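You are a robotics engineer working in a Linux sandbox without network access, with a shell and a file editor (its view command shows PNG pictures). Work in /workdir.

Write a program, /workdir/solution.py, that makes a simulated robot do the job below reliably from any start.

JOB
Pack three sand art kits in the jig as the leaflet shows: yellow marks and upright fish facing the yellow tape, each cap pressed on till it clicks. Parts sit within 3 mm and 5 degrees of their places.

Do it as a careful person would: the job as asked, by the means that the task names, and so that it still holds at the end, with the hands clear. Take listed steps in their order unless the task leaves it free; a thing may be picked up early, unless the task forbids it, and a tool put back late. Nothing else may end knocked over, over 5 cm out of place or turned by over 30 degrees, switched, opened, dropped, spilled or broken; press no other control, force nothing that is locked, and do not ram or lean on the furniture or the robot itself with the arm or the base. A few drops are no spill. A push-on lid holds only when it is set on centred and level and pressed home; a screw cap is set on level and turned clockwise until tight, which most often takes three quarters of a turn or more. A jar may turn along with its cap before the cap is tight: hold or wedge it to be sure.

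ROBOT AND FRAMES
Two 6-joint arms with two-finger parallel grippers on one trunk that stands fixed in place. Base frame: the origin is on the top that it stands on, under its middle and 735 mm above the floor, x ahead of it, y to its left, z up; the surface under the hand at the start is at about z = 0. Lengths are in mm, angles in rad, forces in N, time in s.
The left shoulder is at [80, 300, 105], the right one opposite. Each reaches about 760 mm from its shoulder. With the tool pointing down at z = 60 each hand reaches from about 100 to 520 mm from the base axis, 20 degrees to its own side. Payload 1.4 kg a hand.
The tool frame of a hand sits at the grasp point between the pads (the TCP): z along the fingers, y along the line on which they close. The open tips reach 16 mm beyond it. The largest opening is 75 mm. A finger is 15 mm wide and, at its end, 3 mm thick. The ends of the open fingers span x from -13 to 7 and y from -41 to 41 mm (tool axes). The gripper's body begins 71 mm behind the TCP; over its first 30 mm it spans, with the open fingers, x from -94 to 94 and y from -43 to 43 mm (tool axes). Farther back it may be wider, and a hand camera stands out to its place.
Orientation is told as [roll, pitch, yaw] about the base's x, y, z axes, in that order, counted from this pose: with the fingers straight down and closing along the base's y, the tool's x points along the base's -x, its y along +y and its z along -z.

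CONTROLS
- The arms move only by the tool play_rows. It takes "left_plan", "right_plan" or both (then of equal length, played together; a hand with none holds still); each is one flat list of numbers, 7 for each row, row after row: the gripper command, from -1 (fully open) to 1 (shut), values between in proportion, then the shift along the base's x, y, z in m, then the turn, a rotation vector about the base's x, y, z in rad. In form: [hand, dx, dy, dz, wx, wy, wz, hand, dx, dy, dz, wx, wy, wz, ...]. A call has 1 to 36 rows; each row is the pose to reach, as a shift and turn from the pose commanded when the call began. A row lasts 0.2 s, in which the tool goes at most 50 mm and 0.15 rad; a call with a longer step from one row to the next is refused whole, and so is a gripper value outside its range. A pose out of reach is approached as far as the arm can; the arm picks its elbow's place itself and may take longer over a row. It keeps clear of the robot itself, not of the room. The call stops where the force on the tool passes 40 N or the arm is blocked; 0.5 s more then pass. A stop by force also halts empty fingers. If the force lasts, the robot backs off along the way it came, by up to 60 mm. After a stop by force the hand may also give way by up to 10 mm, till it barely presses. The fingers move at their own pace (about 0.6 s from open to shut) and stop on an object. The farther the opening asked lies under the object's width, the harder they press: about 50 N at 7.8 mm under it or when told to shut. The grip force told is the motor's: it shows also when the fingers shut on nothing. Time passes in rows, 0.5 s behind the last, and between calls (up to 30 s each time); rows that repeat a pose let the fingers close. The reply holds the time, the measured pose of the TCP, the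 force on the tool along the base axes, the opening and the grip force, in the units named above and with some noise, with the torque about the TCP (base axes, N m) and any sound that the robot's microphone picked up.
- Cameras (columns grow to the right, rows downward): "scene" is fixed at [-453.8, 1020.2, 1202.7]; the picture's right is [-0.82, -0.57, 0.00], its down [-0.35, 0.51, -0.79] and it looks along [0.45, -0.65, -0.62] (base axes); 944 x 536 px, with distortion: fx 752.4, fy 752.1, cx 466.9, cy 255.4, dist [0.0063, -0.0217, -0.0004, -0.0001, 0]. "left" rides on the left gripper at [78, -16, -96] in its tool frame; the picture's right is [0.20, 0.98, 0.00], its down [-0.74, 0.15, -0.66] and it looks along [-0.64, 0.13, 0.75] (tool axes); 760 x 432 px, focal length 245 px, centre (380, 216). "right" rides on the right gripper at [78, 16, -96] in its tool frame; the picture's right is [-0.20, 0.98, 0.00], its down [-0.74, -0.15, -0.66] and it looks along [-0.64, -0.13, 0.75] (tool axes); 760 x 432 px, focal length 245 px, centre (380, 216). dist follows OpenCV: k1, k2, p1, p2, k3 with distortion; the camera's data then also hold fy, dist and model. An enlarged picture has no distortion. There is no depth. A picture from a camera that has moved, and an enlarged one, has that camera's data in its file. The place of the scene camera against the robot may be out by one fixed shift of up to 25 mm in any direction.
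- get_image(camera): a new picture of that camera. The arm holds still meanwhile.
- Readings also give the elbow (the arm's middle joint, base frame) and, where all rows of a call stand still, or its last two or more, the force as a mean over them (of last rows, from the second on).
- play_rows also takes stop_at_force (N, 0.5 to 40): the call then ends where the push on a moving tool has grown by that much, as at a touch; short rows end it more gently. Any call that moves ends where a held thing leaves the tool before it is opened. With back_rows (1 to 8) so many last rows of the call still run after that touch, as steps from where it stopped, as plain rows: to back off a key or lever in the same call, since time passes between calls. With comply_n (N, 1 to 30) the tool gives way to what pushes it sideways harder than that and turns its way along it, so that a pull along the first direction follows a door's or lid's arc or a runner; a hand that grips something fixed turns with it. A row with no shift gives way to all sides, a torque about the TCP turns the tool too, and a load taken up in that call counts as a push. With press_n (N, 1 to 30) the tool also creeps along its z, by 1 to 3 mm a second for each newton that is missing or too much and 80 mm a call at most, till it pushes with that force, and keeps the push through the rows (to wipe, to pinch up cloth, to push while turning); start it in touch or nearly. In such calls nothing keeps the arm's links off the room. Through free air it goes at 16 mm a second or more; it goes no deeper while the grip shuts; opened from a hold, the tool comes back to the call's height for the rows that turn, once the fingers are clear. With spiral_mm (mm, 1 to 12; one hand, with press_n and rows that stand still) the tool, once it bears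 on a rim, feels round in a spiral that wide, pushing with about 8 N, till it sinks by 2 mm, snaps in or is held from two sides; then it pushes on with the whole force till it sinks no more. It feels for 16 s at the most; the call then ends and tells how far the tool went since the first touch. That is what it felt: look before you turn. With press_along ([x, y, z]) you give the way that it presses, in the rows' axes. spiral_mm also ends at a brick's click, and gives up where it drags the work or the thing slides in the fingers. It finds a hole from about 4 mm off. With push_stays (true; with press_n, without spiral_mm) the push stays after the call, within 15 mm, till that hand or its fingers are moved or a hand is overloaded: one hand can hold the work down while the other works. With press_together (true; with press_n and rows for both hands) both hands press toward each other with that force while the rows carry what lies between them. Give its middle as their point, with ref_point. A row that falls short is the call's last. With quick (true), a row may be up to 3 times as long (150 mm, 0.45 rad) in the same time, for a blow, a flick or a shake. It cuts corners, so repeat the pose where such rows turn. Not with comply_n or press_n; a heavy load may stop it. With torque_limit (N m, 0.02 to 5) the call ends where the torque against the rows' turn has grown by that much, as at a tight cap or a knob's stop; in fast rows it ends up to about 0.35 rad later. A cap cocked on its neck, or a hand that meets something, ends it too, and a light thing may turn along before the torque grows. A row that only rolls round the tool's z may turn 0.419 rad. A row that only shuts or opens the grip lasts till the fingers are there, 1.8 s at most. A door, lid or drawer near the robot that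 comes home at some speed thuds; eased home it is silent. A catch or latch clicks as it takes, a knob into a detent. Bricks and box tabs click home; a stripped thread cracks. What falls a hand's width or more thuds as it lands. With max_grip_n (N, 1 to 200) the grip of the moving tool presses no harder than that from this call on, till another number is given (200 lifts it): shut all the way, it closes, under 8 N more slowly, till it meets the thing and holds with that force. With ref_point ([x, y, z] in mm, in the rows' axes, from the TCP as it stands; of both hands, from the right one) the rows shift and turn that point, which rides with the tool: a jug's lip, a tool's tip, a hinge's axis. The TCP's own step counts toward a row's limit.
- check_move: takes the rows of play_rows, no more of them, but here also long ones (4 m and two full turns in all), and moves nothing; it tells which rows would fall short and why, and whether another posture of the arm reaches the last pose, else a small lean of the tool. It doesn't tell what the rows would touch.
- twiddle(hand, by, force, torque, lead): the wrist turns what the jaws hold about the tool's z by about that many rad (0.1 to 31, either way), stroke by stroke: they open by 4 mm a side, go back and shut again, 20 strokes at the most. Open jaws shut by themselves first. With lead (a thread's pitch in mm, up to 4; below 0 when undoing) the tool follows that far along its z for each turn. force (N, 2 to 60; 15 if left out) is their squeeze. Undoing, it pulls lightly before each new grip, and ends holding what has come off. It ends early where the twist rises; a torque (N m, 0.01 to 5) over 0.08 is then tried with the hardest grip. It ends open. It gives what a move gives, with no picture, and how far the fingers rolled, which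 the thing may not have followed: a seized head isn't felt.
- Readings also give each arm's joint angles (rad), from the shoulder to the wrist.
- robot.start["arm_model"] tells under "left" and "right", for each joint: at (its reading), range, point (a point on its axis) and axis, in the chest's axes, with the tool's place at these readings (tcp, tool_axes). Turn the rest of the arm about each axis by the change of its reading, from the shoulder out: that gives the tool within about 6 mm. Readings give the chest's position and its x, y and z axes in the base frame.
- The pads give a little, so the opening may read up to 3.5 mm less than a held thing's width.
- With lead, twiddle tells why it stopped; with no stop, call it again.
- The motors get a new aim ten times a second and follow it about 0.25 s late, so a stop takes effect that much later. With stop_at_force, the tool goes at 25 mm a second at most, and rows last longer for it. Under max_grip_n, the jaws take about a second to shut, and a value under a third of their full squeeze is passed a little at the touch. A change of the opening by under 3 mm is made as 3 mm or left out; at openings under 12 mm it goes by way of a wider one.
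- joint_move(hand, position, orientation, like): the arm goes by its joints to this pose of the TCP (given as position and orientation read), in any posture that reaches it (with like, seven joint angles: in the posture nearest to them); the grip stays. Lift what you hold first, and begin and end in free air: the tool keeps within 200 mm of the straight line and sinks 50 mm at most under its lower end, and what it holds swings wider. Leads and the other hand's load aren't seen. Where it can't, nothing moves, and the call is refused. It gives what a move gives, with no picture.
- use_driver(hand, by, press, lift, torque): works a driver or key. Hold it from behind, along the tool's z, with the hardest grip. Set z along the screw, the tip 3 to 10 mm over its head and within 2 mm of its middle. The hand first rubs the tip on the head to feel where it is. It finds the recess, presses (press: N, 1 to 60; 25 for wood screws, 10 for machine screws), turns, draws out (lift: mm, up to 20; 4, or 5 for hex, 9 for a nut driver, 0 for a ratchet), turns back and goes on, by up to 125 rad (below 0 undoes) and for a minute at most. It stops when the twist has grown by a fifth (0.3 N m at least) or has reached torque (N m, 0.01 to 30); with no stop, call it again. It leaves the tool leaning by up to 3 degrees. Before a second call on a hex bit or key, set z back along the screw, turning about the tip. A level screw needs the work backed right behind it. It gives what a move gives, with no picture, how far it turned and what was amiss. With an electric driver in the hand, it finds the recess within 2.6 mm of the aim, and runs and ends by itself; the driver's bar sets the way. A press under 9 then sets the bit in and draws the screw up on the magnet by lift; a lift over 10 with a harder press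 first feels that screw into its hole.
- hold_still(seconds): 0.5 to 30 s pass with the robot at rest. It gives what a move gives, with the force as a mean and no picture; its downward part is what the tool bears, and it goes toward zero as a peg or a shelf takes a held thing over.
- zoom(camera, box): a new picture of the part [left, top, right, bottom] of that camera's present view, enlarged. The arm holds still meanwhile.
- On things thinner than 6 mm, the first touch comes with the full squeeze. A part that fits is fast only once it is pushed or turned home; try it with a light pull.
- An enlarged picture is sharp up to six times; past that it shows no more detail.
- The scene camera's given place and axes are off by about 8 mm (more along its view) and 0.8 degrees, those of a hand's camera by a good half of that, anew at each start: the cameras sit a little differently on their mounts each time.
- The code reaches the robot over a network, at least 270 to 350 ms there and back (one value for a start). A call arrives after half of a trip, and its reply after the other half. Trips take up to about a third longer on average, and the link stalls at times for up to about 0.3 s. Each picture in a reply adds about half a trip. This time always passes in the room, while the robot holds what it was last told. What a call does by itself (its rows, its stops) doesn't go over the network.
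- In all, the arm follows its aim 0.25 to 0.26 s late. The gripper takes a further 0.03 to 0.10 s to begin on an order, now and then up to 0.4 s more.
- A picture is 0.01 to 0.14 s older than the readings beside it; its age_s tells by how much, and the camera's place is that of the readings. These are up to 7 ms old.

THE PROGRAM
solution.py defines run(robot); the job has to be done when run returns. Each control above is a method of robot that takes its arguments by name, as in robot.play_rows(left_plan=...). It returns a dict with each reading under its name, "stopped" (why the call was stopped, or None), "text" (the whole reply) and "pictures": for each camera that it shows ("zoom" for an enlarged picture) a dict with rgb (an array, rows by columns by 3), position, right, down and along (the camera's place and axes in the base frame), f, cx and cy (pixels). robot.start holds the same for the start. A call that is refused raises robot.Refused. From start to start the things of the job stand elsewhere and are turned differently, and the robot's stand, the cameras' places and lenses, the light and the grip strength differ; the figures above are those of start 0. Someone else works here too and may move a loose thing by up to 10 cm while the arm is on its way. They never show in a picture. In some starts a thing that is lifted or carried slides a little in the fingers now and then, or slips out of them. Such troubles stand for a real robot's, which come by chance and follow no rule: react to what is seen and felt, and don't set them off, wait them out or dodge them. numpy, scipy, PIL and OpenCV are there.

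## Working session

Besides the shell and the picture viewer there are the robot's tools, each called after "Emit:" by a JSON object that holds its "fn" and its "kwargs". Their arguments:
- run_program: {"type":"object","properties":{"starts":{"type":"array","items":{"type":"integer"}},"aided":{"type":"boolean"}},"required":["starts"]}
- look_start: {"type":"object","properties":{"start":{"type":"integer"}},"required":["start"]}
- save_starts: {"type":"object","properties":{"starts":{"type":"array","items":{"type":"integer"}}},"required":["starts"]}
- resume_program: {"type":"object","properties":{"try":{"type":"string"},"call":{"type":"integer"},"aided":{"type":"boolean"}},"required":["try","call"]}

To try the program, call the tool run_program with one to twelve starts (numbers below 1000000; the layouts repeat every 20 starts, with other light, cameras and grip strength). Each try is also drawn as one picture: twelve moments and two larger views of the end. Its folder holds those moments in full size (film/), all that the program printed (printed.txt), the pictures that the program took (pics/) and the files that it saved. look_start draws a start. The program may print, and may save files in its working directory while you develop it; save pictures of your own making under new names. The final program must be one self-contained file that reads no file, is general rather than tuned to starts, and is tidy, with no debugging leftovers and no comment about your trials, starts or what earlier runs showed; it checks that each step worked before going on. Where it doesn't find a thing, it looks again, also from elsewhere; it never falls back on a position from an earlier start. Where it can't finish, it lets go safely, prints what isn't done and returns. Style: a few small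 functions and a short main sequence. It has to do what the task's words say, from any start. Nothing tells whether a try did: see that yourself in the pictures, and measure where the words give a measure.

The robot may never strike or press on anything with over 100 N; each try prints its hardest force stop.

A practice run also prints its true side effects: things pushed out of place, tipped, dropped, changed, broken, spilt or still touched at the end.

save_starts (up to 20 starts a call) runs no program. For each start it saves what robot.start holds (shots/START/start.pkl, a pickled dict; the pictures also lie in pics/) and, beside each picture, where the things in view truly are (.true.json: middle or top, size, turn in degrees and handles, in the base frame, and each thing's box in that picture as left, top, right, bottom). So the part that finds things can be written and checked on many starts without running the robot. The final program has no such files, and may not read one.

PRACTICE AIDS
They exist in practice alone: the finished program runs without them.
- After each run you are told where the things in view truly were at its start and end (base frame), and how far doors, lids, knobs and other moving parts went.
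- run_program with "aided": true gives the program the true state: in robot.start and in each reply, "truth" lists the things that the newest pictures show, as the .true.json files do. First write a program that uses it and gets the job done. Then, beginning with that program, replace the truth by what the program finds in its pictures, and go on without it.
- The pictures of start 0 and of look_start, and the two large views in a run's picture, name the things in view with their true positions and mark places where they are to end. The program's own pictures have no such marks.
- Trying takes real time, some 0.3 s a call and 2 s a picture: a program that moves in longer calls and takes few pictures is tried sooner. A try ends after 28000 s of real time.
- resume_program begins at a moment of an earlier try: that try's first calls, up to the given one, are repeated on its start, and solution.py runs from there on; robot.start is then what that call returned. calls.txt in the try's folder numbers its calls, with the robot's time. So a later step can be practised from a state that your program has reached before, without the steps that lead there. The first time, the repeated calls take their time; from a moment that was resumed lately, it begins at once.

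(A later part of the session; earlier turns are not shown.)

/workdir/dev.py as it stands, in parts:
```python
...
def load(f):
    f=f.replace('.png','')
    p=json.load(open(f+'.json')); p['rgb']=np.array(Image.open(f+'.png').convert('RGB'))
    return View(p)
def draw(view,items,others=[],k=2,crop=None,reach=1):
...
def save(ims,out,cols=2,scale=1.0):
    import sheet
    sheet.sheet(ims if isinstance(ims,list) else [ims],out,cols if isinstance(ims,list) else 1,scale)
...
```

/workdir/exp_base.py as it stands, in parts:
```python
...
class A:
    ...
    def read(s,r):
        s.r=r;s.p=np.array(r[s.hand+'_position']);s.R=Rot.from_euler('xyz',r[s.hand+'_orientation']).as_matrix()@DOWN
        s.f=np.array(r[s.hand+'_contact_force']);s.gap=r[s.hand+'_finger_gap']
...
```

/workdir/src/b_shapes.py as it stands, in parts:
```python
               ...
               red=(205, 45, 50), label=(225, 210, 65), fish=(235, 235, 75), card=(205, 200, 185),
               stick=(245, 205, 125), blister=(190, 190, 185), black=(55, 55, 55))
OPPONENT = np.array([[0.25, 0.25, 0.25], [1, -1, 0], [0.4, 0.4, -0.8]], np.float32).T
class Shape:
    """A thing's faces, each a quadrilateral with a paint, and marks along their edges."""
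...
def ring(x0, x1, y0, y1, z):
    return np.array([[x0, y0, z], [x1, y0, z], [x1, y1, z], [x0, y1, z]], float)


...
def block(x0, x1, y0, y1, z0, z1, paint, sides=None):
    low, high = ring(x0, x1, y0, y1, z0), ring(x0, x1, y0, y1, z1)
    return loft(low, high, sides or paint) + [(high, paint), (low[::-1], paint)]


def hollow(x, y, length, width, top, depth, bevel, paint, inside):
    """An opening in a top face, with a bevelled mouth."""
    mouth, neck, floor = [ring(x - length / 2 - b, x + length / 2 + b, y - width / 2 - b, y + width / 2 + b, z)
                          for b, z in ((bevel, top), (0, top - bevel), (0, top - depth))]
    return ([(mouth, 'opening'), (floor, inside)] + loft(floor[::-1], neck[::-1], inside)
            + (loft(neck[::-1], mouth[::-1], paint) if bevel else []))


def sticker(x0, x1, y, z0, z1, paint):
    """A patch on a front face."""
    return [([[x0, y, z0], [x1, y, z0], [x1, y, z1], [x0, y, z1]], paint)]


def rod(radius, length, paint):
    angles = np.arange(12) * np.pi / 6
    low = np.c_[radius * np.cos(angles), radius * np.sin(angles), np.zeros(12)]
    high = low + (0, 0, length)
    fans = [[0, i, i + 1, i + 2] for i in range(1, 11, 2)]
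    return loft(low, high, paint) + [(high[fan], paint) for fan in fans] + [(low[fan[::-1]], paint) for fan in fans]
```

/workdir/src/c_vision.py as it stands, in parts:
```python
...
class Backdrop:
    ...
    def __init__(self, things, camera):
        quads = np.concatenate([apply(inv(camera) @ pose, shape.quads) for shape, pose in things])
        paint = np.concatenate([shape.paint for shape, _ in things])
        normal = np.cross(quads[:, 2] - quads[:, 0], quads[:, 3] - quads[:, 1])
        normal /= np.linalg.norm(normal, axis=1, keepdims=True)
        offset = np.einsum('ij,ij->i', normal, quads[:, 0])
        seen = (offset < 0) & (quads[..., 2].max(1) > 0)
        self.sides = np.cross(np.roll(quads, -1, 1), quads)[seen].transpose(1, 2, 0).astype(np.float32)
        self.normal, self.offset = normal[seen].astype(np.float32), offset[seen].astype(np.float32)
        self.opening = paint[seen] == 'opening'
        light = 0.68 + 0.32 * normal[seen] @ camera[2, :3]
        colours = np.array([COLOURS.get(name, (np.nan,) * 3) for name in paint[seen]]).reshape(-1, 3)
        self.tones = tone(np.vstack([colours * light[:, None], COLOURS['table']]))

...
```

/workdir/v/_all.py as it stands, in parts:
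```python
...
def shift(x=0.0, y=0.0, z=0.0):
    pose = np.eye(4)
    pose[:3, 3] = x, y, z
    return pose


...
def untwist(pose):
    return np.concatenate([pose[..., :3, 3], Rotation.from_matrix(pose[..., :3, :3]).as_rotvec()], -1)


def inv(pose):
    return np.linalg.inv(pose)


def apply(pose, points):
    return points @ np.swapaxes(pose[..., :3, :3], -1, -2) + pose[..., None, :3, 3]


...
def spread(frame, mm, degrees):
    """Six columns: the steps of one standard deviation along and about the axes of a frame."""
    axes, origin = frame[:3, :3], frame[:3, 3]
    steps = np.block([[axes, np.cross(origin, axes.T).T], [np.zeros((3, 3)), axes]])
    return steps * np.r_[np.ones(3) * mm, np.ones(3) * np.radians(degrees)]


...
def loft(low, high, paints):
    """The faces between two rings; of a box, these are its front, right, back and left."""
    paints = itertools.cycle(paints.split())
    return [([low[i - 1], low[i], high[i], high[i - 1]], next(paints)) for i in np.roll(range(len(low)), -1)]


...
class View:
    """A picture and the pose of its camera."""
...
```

View /workdir/start0/pics/000_scene.png

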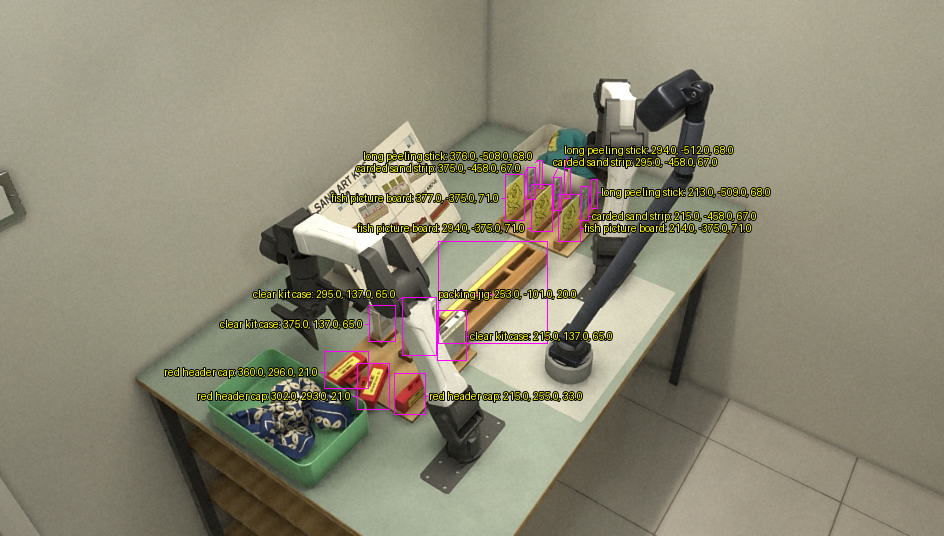

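```bash
cd /workdir; cat exp2.py; cat g5.py g6.py; cat sheet.py; python3 sheet.py v/a.png 2 1 runs/006_start10/pics/049_right.png runs/006_start10/pics/059_right.png runs/006_start10/pics/136_left.png runs/006_start10/pics/154_left.png; ls runs/006_start10/pics/*.png | xargs -n1 basename | tr '\n' ' '
```

```text
def G(yaw,az,th): return Rz(yaw+az)@Ry(-th)@DOWN
def shots(robot,h,pts):
    r=robot.get_image(camera=h);c=r['pictures'][h];print('shot',h,[(t['name'][:10],t['centre'],t['yaw'],t['tilt']) for t in r['truth'] if t['centre'][2]>75])
    for P,k in pts: zoomat(robot,h,c,P,k)
def run(robot):
    L=A(robot,'left');R=A(robot,'right');sc=robot.start['pictures']['scene']
    L.j([300,300,165],DOWN)
    # straight down over the cases
    L.j([280,260,170],G(-90,0,0));L.j([280,210,175],G(-90,0,-30),n=2)
    shots(robot,'left',[([295,137,119],2),([215,137,119],2.2),([295,137,119],4),([295,255,43],3)])
    L.j([270,190,175],G(-90,0,10),n=2)
    R.j([170,-530,170],DOWN)
    R.j([250,-400,175],Rz(-30)@DOWN)
    R.j([280,-400,175],G(-90,0,0));R.j([280,-380,180],G(-90,0,-30),n=2)
    shots(robot,'right',[([295,-440,30],2),([295,-458,30],4),([215,-470,30],3)])
    R.j([260,-300,175],Rz(0)@DOWN)
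    R.j([260,-160,175],G(-90,180,-10))
    R.j([260,-130,190],G(-90,180,-35),n=2)
    shots(robot,'right',[([275,-120,40],1.6),([275,-120,40],4),([275,-226,40],3)])
    R.j([260,-200,175],G(-90,180,0))
    R.j([260,-300,175],Rz(0)@DOWN)
    # board
    R.grip(36)
    R.j([214,-370,170],G(-90,0,15),n=2)
    shots(robot,'right',[])
    R.j([214,-370,80],n=2)
    shots(robot,'right',[])
    r=R.grip(0);print(r['right_finger_gap'],r['right_finger_force'])
    shots(robot,'right',[([214,-340,30],3)])
    R.by([0,0,50]);R.j([214,-250,170]);
    R.j([190,-200,185],G(-90,60,15));R.j([250,-120,190],G(-90,180,15),n=2)
    shots(robot,'right',[(R.p+[0,-37,-68],3)])
    zoomat(robot,'scene',sc,R.p,4)
    R.j([200,-200,185],G(-90,90,15)); R.j([150,-150,90],G(-90,90,15)); R.grip(36);R.by([0,0,80])
    # strip by its faces
    R.j([215,-440,170],G(-90,0,15),n=2)
    R.j([215,-458,170],n=2)
    shots(robot,'right',[])
    R.j([215,-458,80],n=2)
    shots(robot,'right',[([215,-458,40],3)])
    r=R.grip(0);print(r['right_finger_gap'],r['right_finger_force'])
    R.by([0,0,50]);R.j([214,-250,170]);R.j([250,-120,190],G(-90,120,15),n=2)
    shots(robot,'right',[(R.p+[0,0,-50],3)])
    zoomat(robot,'scene',sc,R.p,6)
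    R.j([250,-120,190],G(-90,180,15),n=1)
    zoomat(robot,'scene',sc,R.p,6)
    R.j([150,-200,90],G(-90,90,15)); R.grip(50);R.by([0,0,80])
    # strip by its edges
    R.j([295,-458,170],G(-90,90,10),n=2)
    R.j([295,-458,100],n=2)
    r=R.grip(0);print(r['right_finger_gap'],r['right_finger_force'])
    R.by([0,0,80]);R.j([230,-458,190]);R.j([250,-120,190],G(-90,120,15),n=2)
    shots(robot,'right',[(R.p+[0,0,-50],3)])
    R.j([190,-240,110],G(-90,90,15)); R.grip(50);R.by([0,0,70])
    # stick
    R.j([213,-509,170],G(-90,45,15),n=2)
    R.j([213,-509,80],n=2)
    r=R.grip(0);print(r['right_finger_gap'],r['right_finger_force'])
    R.by([0,0,60]);R.j([214,-250,170]);R.j([250,-120,190],G(-90,120,15),n=2)
    shots(robot,'right',[(R.p+[0,0,-50],3)])
    R.j([230,-300,170],DOWN)
    # case
    L.grip(55)
    L.j([215,137,170],G(-90,0,0),n=2)
    shots(robot,'left',[])
    L.j([215,137,95],n=2)
    r=L.grip(0);print(r['left_finger_gap'],r['left_finger_force'])
    L.by([0,0,50]);L.j([240,0,150],n=2)
    shots(robot,'left',[(L.p+[0,45,-80],3)])
    zoomat(robot,'scene',sc,L.p+[0,0,-30],5)
    L.j([190,20,86]);L.grip(55);L.by([0,0,80])
    # cap
    L.j([215,255,165],G(-90,0,0),n=2)
    L.j([215,255,38],n=2)
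    r=L.grip(0);print(r['left_finger_gap'],r['left_finger_force'])
    L.by([0,0,130]);L.j([215,160,175]);L.j([295,137,170],n=2)
    shots(robot,'left',[(L.p+[0,45,-30],2.5)])
    L.j([250,50,200],G(-90,0,30));L.j([260,-60,230],G(-90,0,80),n=2)
    R.j([250,-220,170],G(-90,180,10),n=2)
    shots(robot,'right',[(L.p,3),(L.p,6)])
    zoomat(robot,'scene',sc,L.p+[0,60,0],3)
from dev import *
def case(p):
    return (block(-p['bl'],p['bl'],-p['bw'],p['bw'],0,p['f0'],'white','clear white')+block(-p['fl'],p['fl'],-p['fw'],p['fw'],p['f0'],p['f1'],'white')+block(-p['nl'],p['nl'],-p['nw'],p['nw'],p['f1'],108,'white')
     +sticker(-p['sl'],p['sl'],-p['fw']-.05,p['f0']+.3,p['f1']-.3,'tape')
     +hollow(0,p['y1'],p['l1'],p['w1'],108,14,p['b'],'white','hole')+hollow(p['x2'],p['y2'],p['l2'],p['w2'],108,14,p['b'],'white','hole')+hollow(p['x3'],p['y3'],p['l3'],p['w3'],108,14,p['b'],'white','hole'))
def C(x): return shift(x,137,11)@turn('z',-90)
sh=[shot([R6+'008_zoom',R6+'010_zoom'],C(295)),shot([R6+'008_zoom'],C(375)),shot([R4+'006_zoom',R4+'007_zoom',R4+'008_zoom'],C(295)),shot([R4+'006_zoom'],C(375)),shot([R4+'004_left'],C(215)),
 shot([R4+'076_left'],C(295))]+[shot([R3+'006_zoom'],C(x),15,.6) for x in (215,295,375)]
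p=dict(bl=47,bw=9.5,f0=89,f1=94,fl=49,fw=11.5,nl=47,nw=9.5,sl=30,y1=5.6,l1=87,w1=3,b=1,x2=-22,y2=-2.8,l2=28,w2=8,x3=28,y3=-2.8,l3=7.8,w3=8)
p,S,P=param_fit(case,p,[k for k in p if k!='nl'],sh,6)
a=[draw(sh[0][0][1],[(S,P[0])],k=2,crop=(200,150,760,400)),draw(sh[2][0][1],[(S,P[2])],k=2,crop=(0,0,560,330))]
save(a,'v/a.png',1)
def cap(p):
    return (block(-p['L'],p['L'],-p['W'],p['W'],0,p['h'],'red')+block(-p['tl'],p['tl'],-p['tw'],p['tw'],p['h'],p['H'],'red')+sticker(-p['sl'],p['sl'],-p['W']-.1,p['s0'],p['s1'],'label'))
def K(x): return shift(x,255,9)@turn('z',-90)
sh2=[shot([R4+'077_zoom'],K(295)),shot([R6+'011_zoom'],K(295)),shot([R6+'008_zoom'],K(375)),shot([R4+'006_zoom'],K(295)),shot([R4+'076_left'],K(215))]
q=dict(L=49.5,W=12,h=33,tl=18,tw=1.5,H=48,sl=35,s0=4,s1=26)
q,S2,P2=param_fit(cap,q,[k for k in q if k!='L'],sh2,6)
def lb(r):
    f=block(-r['L'],r['L'],-r['W'],r['W'],0,r['h'],'wood')
    for y in(-80,0,80):
        f+=block(r['x']-r['hl'],r['x']+r['hl'],y-r['hw'],y+r['hw'],r['h'],r['H'],'bar')+hollow(r['x'],y,r['l'],r['w'],r['H'],15,0,'bar','pit')+moved(case(p),r['x'],y,11)+moved(cap(q),r['xc'],y,9)
    return f
T=shift(295,195,0)@turn('z',-90)
sh3=[shot([R6+'007_left',R6+'008_zoom',R6+'010_zoom',R6+'011_zoom'],T),shot([R4+'004_left',R4+'006_zoom'],T),shot([R4+'076_left',R4+'077_zoom'],T),shot([R3+'006_zoom'],T,15,.6)]
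r=dict(L=115,W=115,h=9,x=58,hl=54,hw=16,H=26,l=98,w=22,xc=-60)
r,S3,P3=param_fit(lb,r,[k for k in r if k!='xc'],sh3,6)
exec(open('g5.py').read().split("def C(x)")[0])
p=dict(bl=47,bw=9.5,f0=89,f1=94,fl=49,fw=11.4,nl=47,nw=9.5,sl=30,y1=5.6,l1=87,w1=3.2,b=1,x2=-22,y2=-2.8,l2=28,w2=8,x3=28,y3=-2.8,l3=7.8,w3=8)
exec('def cap'+open('g5.py').read().split("def cap")[1].split("def K")[0]);q=dict(L=49.5,W=12,h=33,tl=18,tw=1.3,H=48,sl=35,s0=4,s1=26)
exec('def lb'+open('g5.py').read().split("def lb")[1].split("T=shift")[0])
r=dict(L=115,W=115,h=9,x=58,hl=54,hw=17,H=25,l=97,w=22,xc=-60)
LB=Shape(lb(r));T=shift(295,195,0)@turn('z',-90)
sh=[]
for names,rows,mm,dg in [([R6+'007_left',R6+'008_zoom',R6+'010_zoom'],(0,80),8,3),([R4+'004_left',R4+'006_zoom',R4+'007_zoom',R4+'008_zoom'],(-80,0,80),8,3),([R4+'076_left'],(0,),8,3),([R3+'006_zoom'],(-80,0,80),15,.6)]:
    vs,_,D=shot(names,T,mm,dg);P,s=fit(vs,LB,T,[],D);print(s)
    for y in rows:
        C=P@shift(58,y,11);sh.append([vs[1:] or vs,C,spread(shift(0,0,100),0.7,0.4)])
p2,S,P=param_fit(case,p,[k for k in p if k not in('nl','bl','bw')],sh,6)
save([rectify(sh[0][0][-1],P[0]@shift(0,0,108),-50,50,-13,13,15,2),rectify(sh[1][0][0],P[1]@shift(0,0,108),-50,50,-13,13,15,2),rectify(sh[3][0][0],P[3]@shift(0,0,108),-50,50,-13,13,15,2)],'v/a.png',1)
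import sys
from PIL import Image
def sheet(files,out,cols=2,scale=1.0):
    ims=[Image.open(f).convert('RGB') if isinstance(f,str) else Image.fromarray(f) for f in files]
    if scale!=1: ims=[i.resize((int(i.width*scale),int(i.height*scale)),Image.LANCZOS) for i in ims]
    W=max(i.width for i in ims);H=max(i.height for i in ims)
    rows=(len(ims)+cols-1)//cols
    o=Image.new('RGB',(W*cols,H*rows))
    for j,i in enumerate(ims): o.paste(i,((j%cols)*W,(j//cols)*H))
    o.save(out)
if __name__=='__main__':
    sheet(sys.argv[4:],sys.argv[1],int(sys.argv[2]),float(sys.argv[3]))
000_left.png 000_right.png 000_scene.png 007_left.png 008_zoom.png 009_zoom.png 010_zoom.png 011_zoom.png 026_right.png 027_zoom.png 028_zoom.png 029_zoom.png 035_right.png 036_zoom.png 037_zoom.png 038_zoom.png 045_right.png 049_right.png 051_right.png 052_zoom.png 059_right.png 060_zoom.png 061_zoom.png 073_right.png 076_right.png 077_zoom.png 085_right.png 086_zoom.png 087_zoom.png 089_zoom.png 105_right.png 106_zoom.png 121_right.png 122_zoom.png 128_left.png 136_left.png 137_zoom.png 138_zoom.png 154_left.png 155_zoom.png 162_right.png 163_zoom.png 164_zoom.png 165_zoom.png 
```

View /workdir/v/a.png

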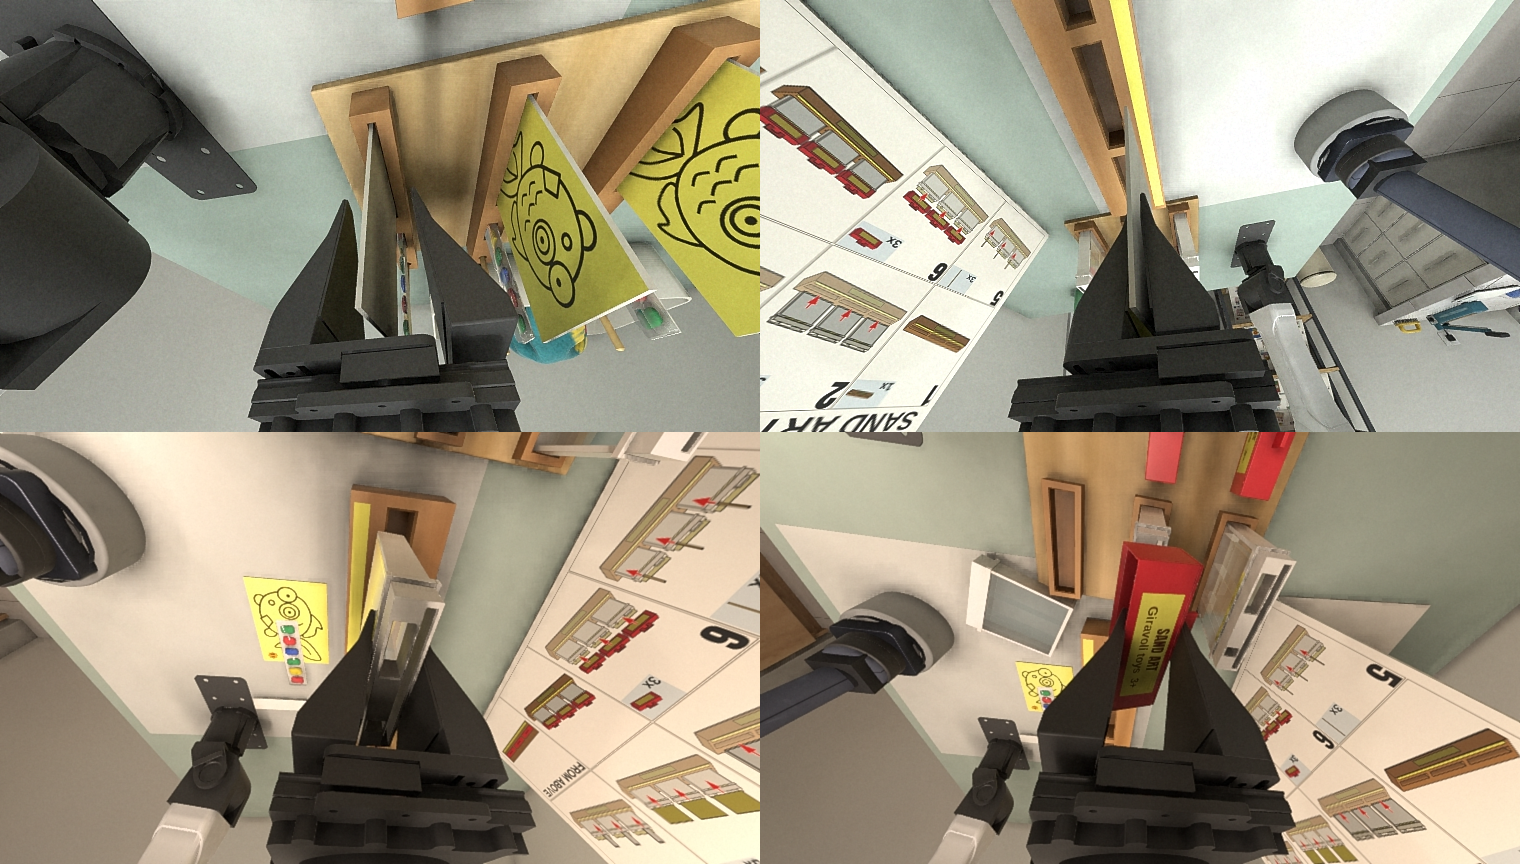

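```bash
cd /workdir; python3 - <<'E'
from dev import *
a=[]
for n in ['shots/0/pics/000_right','shots/3/pics/000_left',R6+'045_right',R6+'121_right']:
    v=load(n);im=(255*(v.rgb/255)**0.6).astype(np.uint8)[170:432,200:600]
    a.append(cv2.resize(im,None,fx=2,fy=2,interpolation=cv2.INTER_CUBIC));print(v.f,v.centre)
save(a,'v/a.png',2)
save([R6+'061_zoom.png',R6+'087_zoom.png',R6+'089_zoom.png',R6+'138_zoom.png'],'v/b.png',2,0.8)
for i in range(0,20,3):
    s=pickle.load(open(f'shots/{i}/start.pkl','rb'))
    for h in('left','right'):
        v=View(s['pictures'][h]);T=np.eye(4);T[:3,:3]=Rotation.from_euler('xyz',s[h+'_orientation']).as_matrix()@np.diag([-1,1,-1]);T[:3,3]=s[h+'_position']
        M=inv(T)@v.pose;print(i,h,v.f,v.size,M[:3,3],np.degrees(Rotation.from_matrix(M[:3,:3]).as_rotvec()),[k for k in s['pictures'][h] if k not in('rgb','position','right','down','along','f','cx','cy')])
E
```

```text
244.8 [379.5 215.5]
244.8 [379.5 215.5]
244.8 [379.5 215.5]
244.8 [379.5 215.5]
0 left 244.8 [760 432] [ 79.09 -15.23 -96.12] [-34.42 -27.96  74.73] ['age_s']
0 right 244.8 [760 432] [ 78.18  16.91 -96.52] [-29.56 -36.24  96.83] ['age_s']
3 left 244.8 [760 432] [ 78.39 -15.18 -96.27] [-34.26 -27.96  74.67] ['age_s']
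3 right 244.8 [760 432] [ 77.95  16.75 -96.66] [-29.36 -36.27  96.78] ['age_s']
6 left 244.8 [760 432] [ 79.05 -15.18 -95.99] [-34.41 -27.91  74.64] ['age_s']
6 right 244.8 [760 432] [ 78.37  17.11 -96.43] [-29.62 -36.23  96.76] ['age_s']
9 left 244.8 [760 432] [ 77.27 -15.69 -96.06] [-34.35 -27.94  74.7 ] ['age_s']
9 right 244.8 [760 432] [ 77.59  15.74 -96.68] [-29.61 -36.13  96.83] ['age_s']
12 left 244.8 [760 432] [ 77.85 -17.59 -96.07] [-34.39 -27.88  74.72] ['age_s']
12 right 244.8 [760 432] [ 78.77  15.81 -96.29] [-29.53 -36.15  96.86] ['age_s']
15 left 244.8 [760 432] [ 76.95 -15.78 -95.92] [-34.35 -27.91  74.75] ['age_s']
15 right 244.8 [760 432] [ 77.47  15.84 -96.58] [-29.47 -36.19  96.91] ['age_s']
18 left 244.8 [760 432] [ 79.46 -15.68 -96.22] [-34.34 -27.89  74.74] ['age_s']
18 right 244.8 [760 432] [ 78.61  16.76 -96.66] [-29.48 -36.14  96.83] ['age_s']
```

View /workdir/v/a.png

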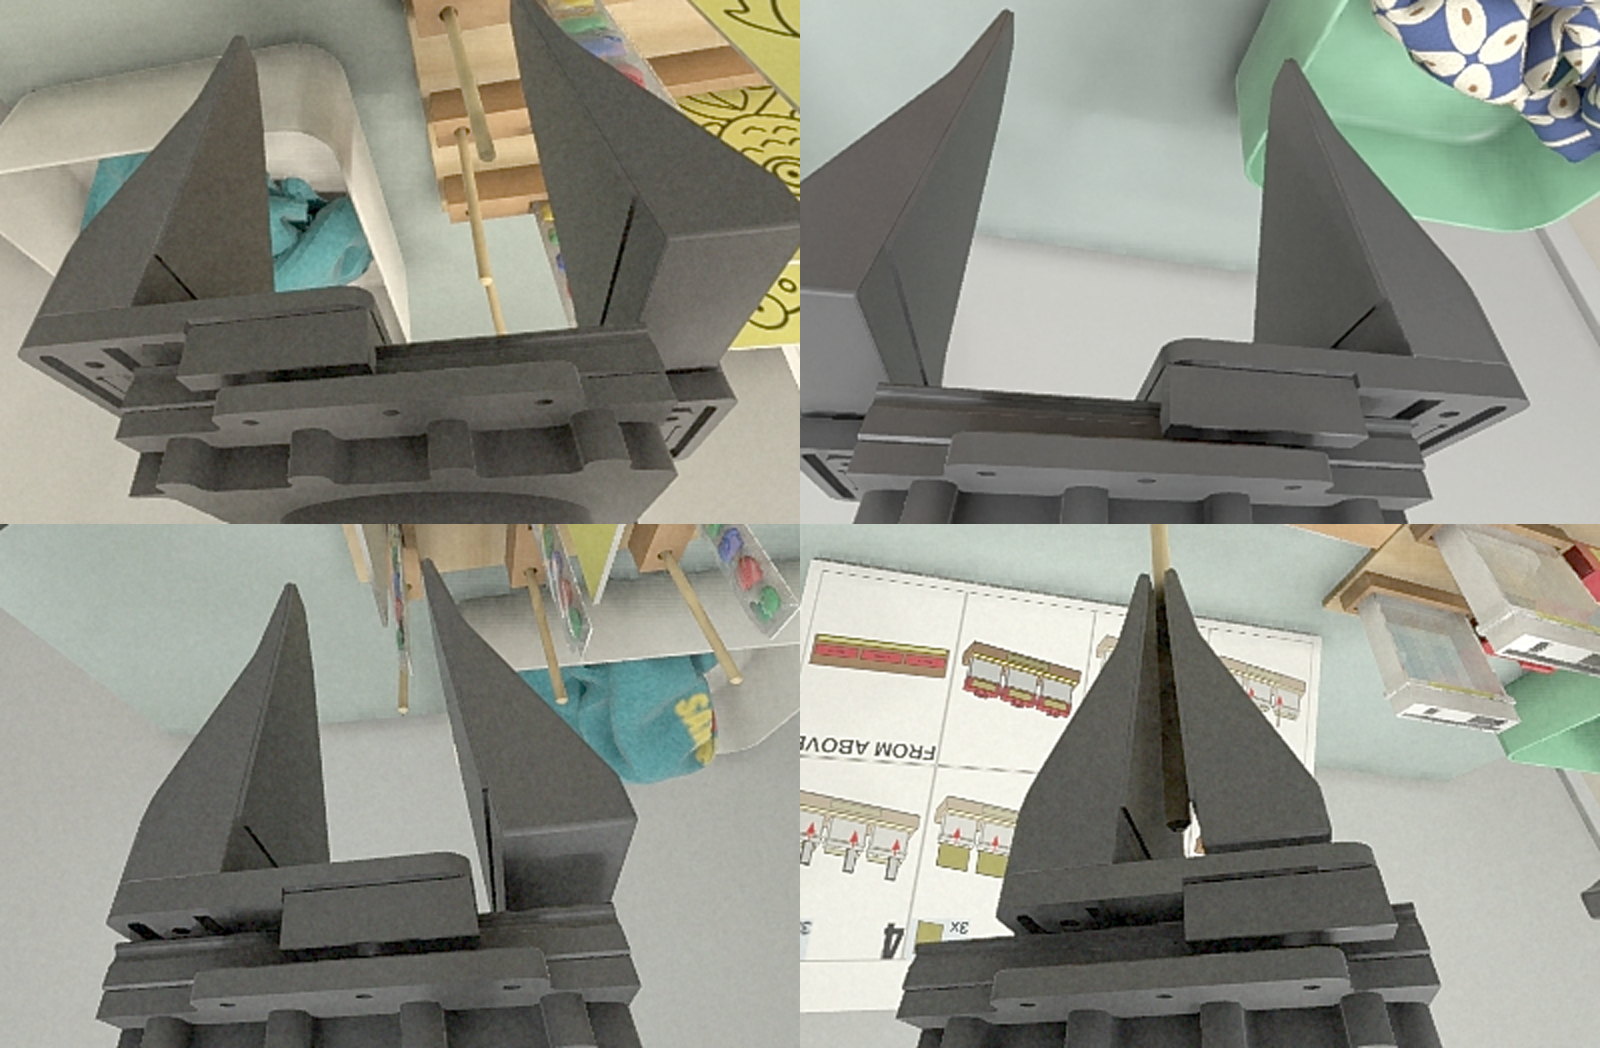

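View /workdir/v/b.png

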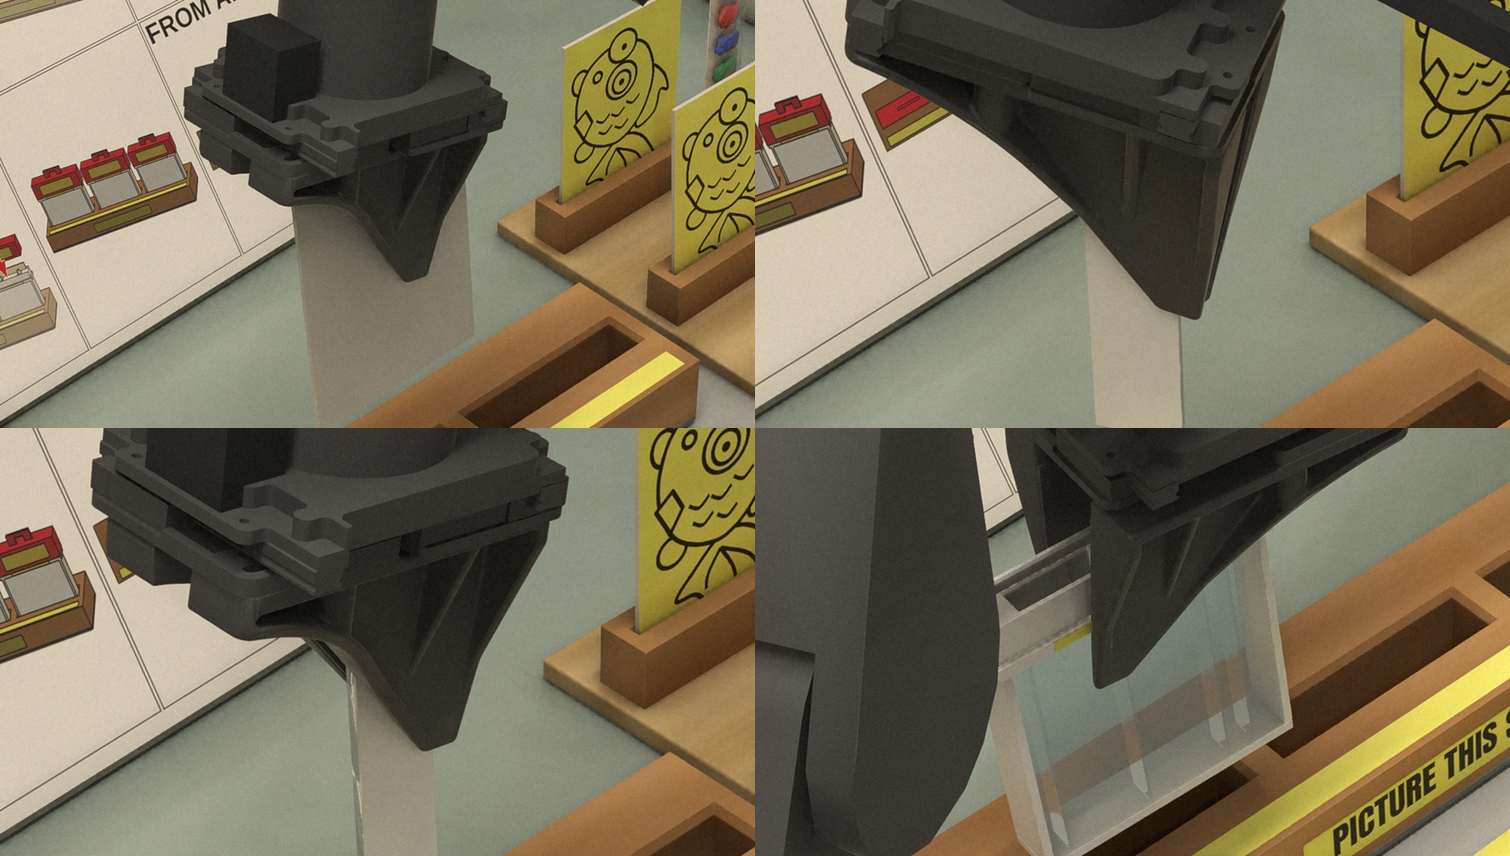

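```bash
cd /workdir; cat >> src/b_shapes.py <<'E'


def placed(faces, pose):
    return [(apply(pose, np.array(quad, float)), paint) for quad, paint in faces]


ROWS = (-80, 0, 80)
POCKETS = (-110, 0, 110)
JIG = Shape(block(-167.5, 167.5, -40, 40, 0, 40, 'brown') + sticker(-65.4, 65.4, -40.05, 9.8, 30.6, 'label')
            + [(ring(-160.4, 160.4, -37.15, -24.95, 40.05), 'tape')]
            + [face for x in POCKETS for face in hollow(x, 0, 95.1, 19.95, 40, 29.5, 2.25, 'brown', 'pit')])
RACK = Shape(block(-105, 105, -115, 115, 0, 8.5, 'wood')
             + [face for y in ROWS for face in block(-100, 100, y - 11, y + 11, 8.5, 33.5, 'bar')
                + hollow(-50, y, 88.9, 4.8, 33.5, 21, 0, 'bar', 'pit') + hollow(33, y, 28.9, 8.5, 33.5, 21, 0, 'bar', 'pit')])
TRAY = Shape(block(-114.5, 114.5, -114.5, 114.5, 0, 9, 'wood')
             + [face for y in ROWS for face in block(4, 112, y - 17, y + 17, 9, 25, 'bar')
                + hollow(58, y, 97, 22.4, 25, 14, 0, 'bar', 'pit')])
CASE = Shape(block(-47, 47, -9.5, 9.5, 0, 89.1, 'white', 'clear white')
             + block(-49, 49, -11.35, 11.35, 89.1, 93.6, 'white') + sticker(-30, 30, -11.4, 89.4, 93.3, 'tape')
             + block(-47, 47, -9.6, 9.6, 93.6, 108, 'white') + hollow(0, 5.6, 87.6, 3.8, 108, 14, 0.7, 'white', 'hole')
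             + hollow(-22, -2.73, 28.7, 9.3, 108, 14, 0.7, 'white', 'hole')
             + hollow(28.05, -2.71, 8.3, 9.3, 108, 14, 0.7, 'white', 'hole'))
BOARD = Shape(block(-42.5, 42.5, -1, 1, 0, 117, 'white', 'fish white card white'))
STRIP = Shape(block(-12.5, 12.5, -3, 3, 0, 110, 'blister', 'blister blister card blister'))
STICK = Shape(rod(3, 112, 'stick'))
CAP = Shape(block(-49.5, 49.5, -12, 12, 0, 32.5, 'red') + block(-18, 18, -1.3, 1.3, 32.5, 47.5, 'red')
            + sticker(-35.1, 35.1, -12.1, 4.1, 25.6, 'label'))
E
python3 - <<'E'
import re
s=open('/workdir/src/c_vision.py').read()
s=s.replace("light = 0.68 + 0.32 * normal[seen] @ camera[2, :3]","light = np.where(paint[seen] == 'black', 1, 0.68 + 0.32 * normal[seen] @ camera[2, :3])")
open('/workdir/src/c_vision.py','w').write(s)
E
sed -i 's/black=(55, 55, 55)/black=(45, 45, 45)/' src/b_shapes.py
cat > g7.py <<'E'
from dev import *
def toolpose(p,o):
    T=np.eye(4);T[:3,:3]=Rotation.from_euler('xyz',o).as_matrix()@np.diag([-1,1,-1]);T[:3,3]=p;return T
def start(i,h):
    s=pickle.load(open(f'shots/{i}/start.pkl','rb'));v=View(s['pictures'][h]);v.pose=inv(toolpose(s[h+'_position'],s[h+'_orientation']))@v.pose;return v
if __name__=='__main__':
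    # mean pictures of the fingers, to see the spread
    for h in('left','right'):
        m=np.mean([(start(i,h).rgb.max(2)<75) for i in range(20)],0)
        Image.fromarray((255*m).astype(np.uint8)[150:]).resize((1520,564)).save(f'v/m_{h}.png')
    save(['v/m_left.png','v/m_right.png'],'v/a.png',1)
E
python3 g7.py; grep -n -i "gap\|opening" runs/006_start10/calls.txt | head -5; head -60 runs/006_start10/calls.txt | tail -18
```

```text
43 118.1 s play_rows
44 119.1 s play_rows
45 119.5 s get_image
46 120.0 s zoom
47 120.5 s zoom
48 127.0 s play_rows
49 131.2 s play_rows
50 132.5 s play_rows
51 133.9 s play_rows
52 139.6 s play_rows
53 140.7 s play_rows
54 142.3 s play_rows
55 143.3 s play_rows
56 143.7 s get_image
57 146.5 s play_rows
58 147.7 s play_rows
59 148.0 s get_image
60 148.6 s zoom
```

View /workdir/v/a.png

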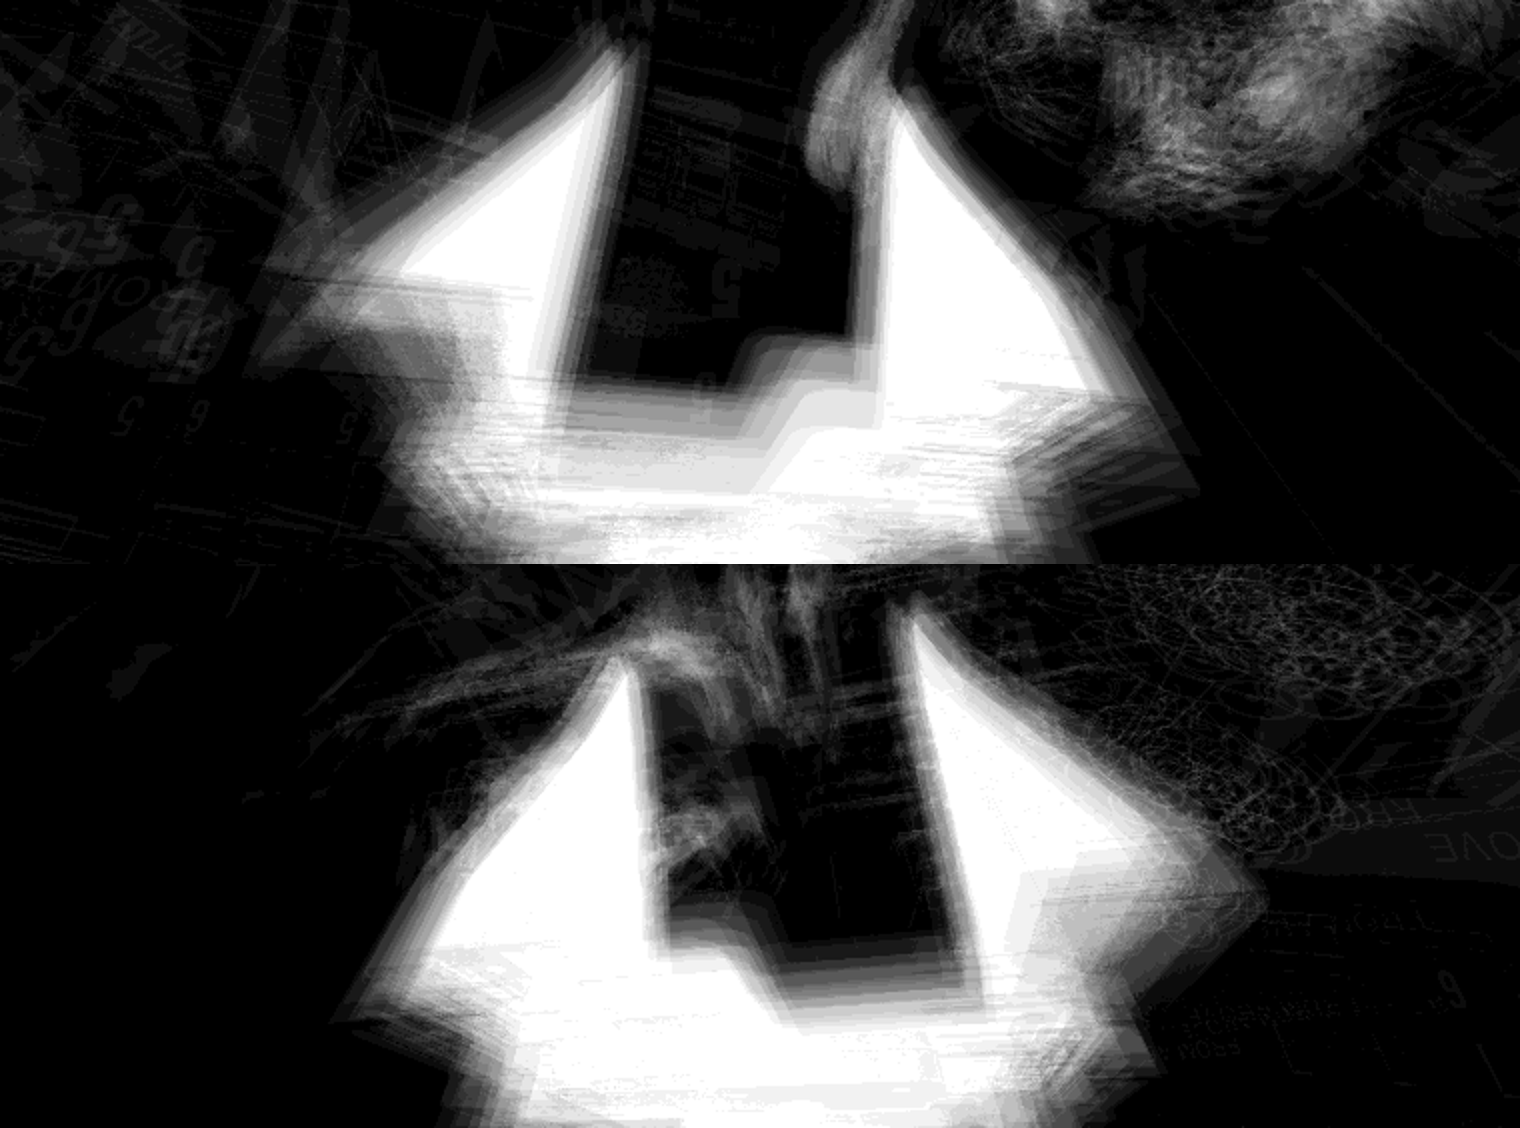

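```bash
cd /workdir; cat > g8.py <<'E'
from g7 import *
def finger(p):
    rings=[np.array([[p[f'f{i}'],0,z],[p[f'n{i}'],0,z],[p[f'n{i}']-p.get(f'b{i}',0),p[f't{i}'],z],[p[f'f{i}'],min(p[f't{i}'],p.get(f'u{i}',99)),z]]) for i,z in enumerate([p[f'z{k}'] for k in range(4)])]
    f=[(rings[-1],'black'),(rings[0][::-1],'black')]
    for a,b in zip(rings,rings[1:]): f+=loft(a,b,'black')
    return f
def hand(p,gap):
    f=finger(p)
    return placed(f,shift(y=gap/2))+[((q*[1,-1,1])[::-1],c) for q,c in placed(f,shift(y=gap/2))]+block(-94,p['bx'],-43,43,-100,p['bz'],'clear')
p=dict(z0=-62,n0=6,f0=-75,t0=30,z1=-45,n1=6,f1=-48,t1=25,z2=-8,n2=6,f2=-22,t2=7,z3=16,n3=5,f3=-5,t3=2.5,bx=10,bz=-62,u0=8,u1=6,u2=4)
if __name__=='__main__':
    a=[]
    for i,h in [(0,'right'),(3,'left'),(10,'right'),(5,'right')]:
        v=start(i,h);S=Shape(hand(p,75));P,s=fit([v],S,np.eye(4),[],spread(v.pose,4,.5));print(s,untwist(P))
        v.rgb=255*(v.rgb/255)**.6
        a.append(draw(v,[(S,P)],k=2,crop=(180,150,620,432)))
    save(a,'v/a.png',2)
E
python3 g8.py
```

```text
0.52961093 [ 0.24  5.38  4.74 -0.01  0.04 -0.01]
0.65814257 [-2.07 -1.18 -2.49  0.01  0.04  0.01]
0.4765388 [-7.59 -1.58 -0.66 -0.    0.04 -0.01]
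0.5591247 [-0.13 -0.84 -3.42 -0.02  0.04 -0.01]
```

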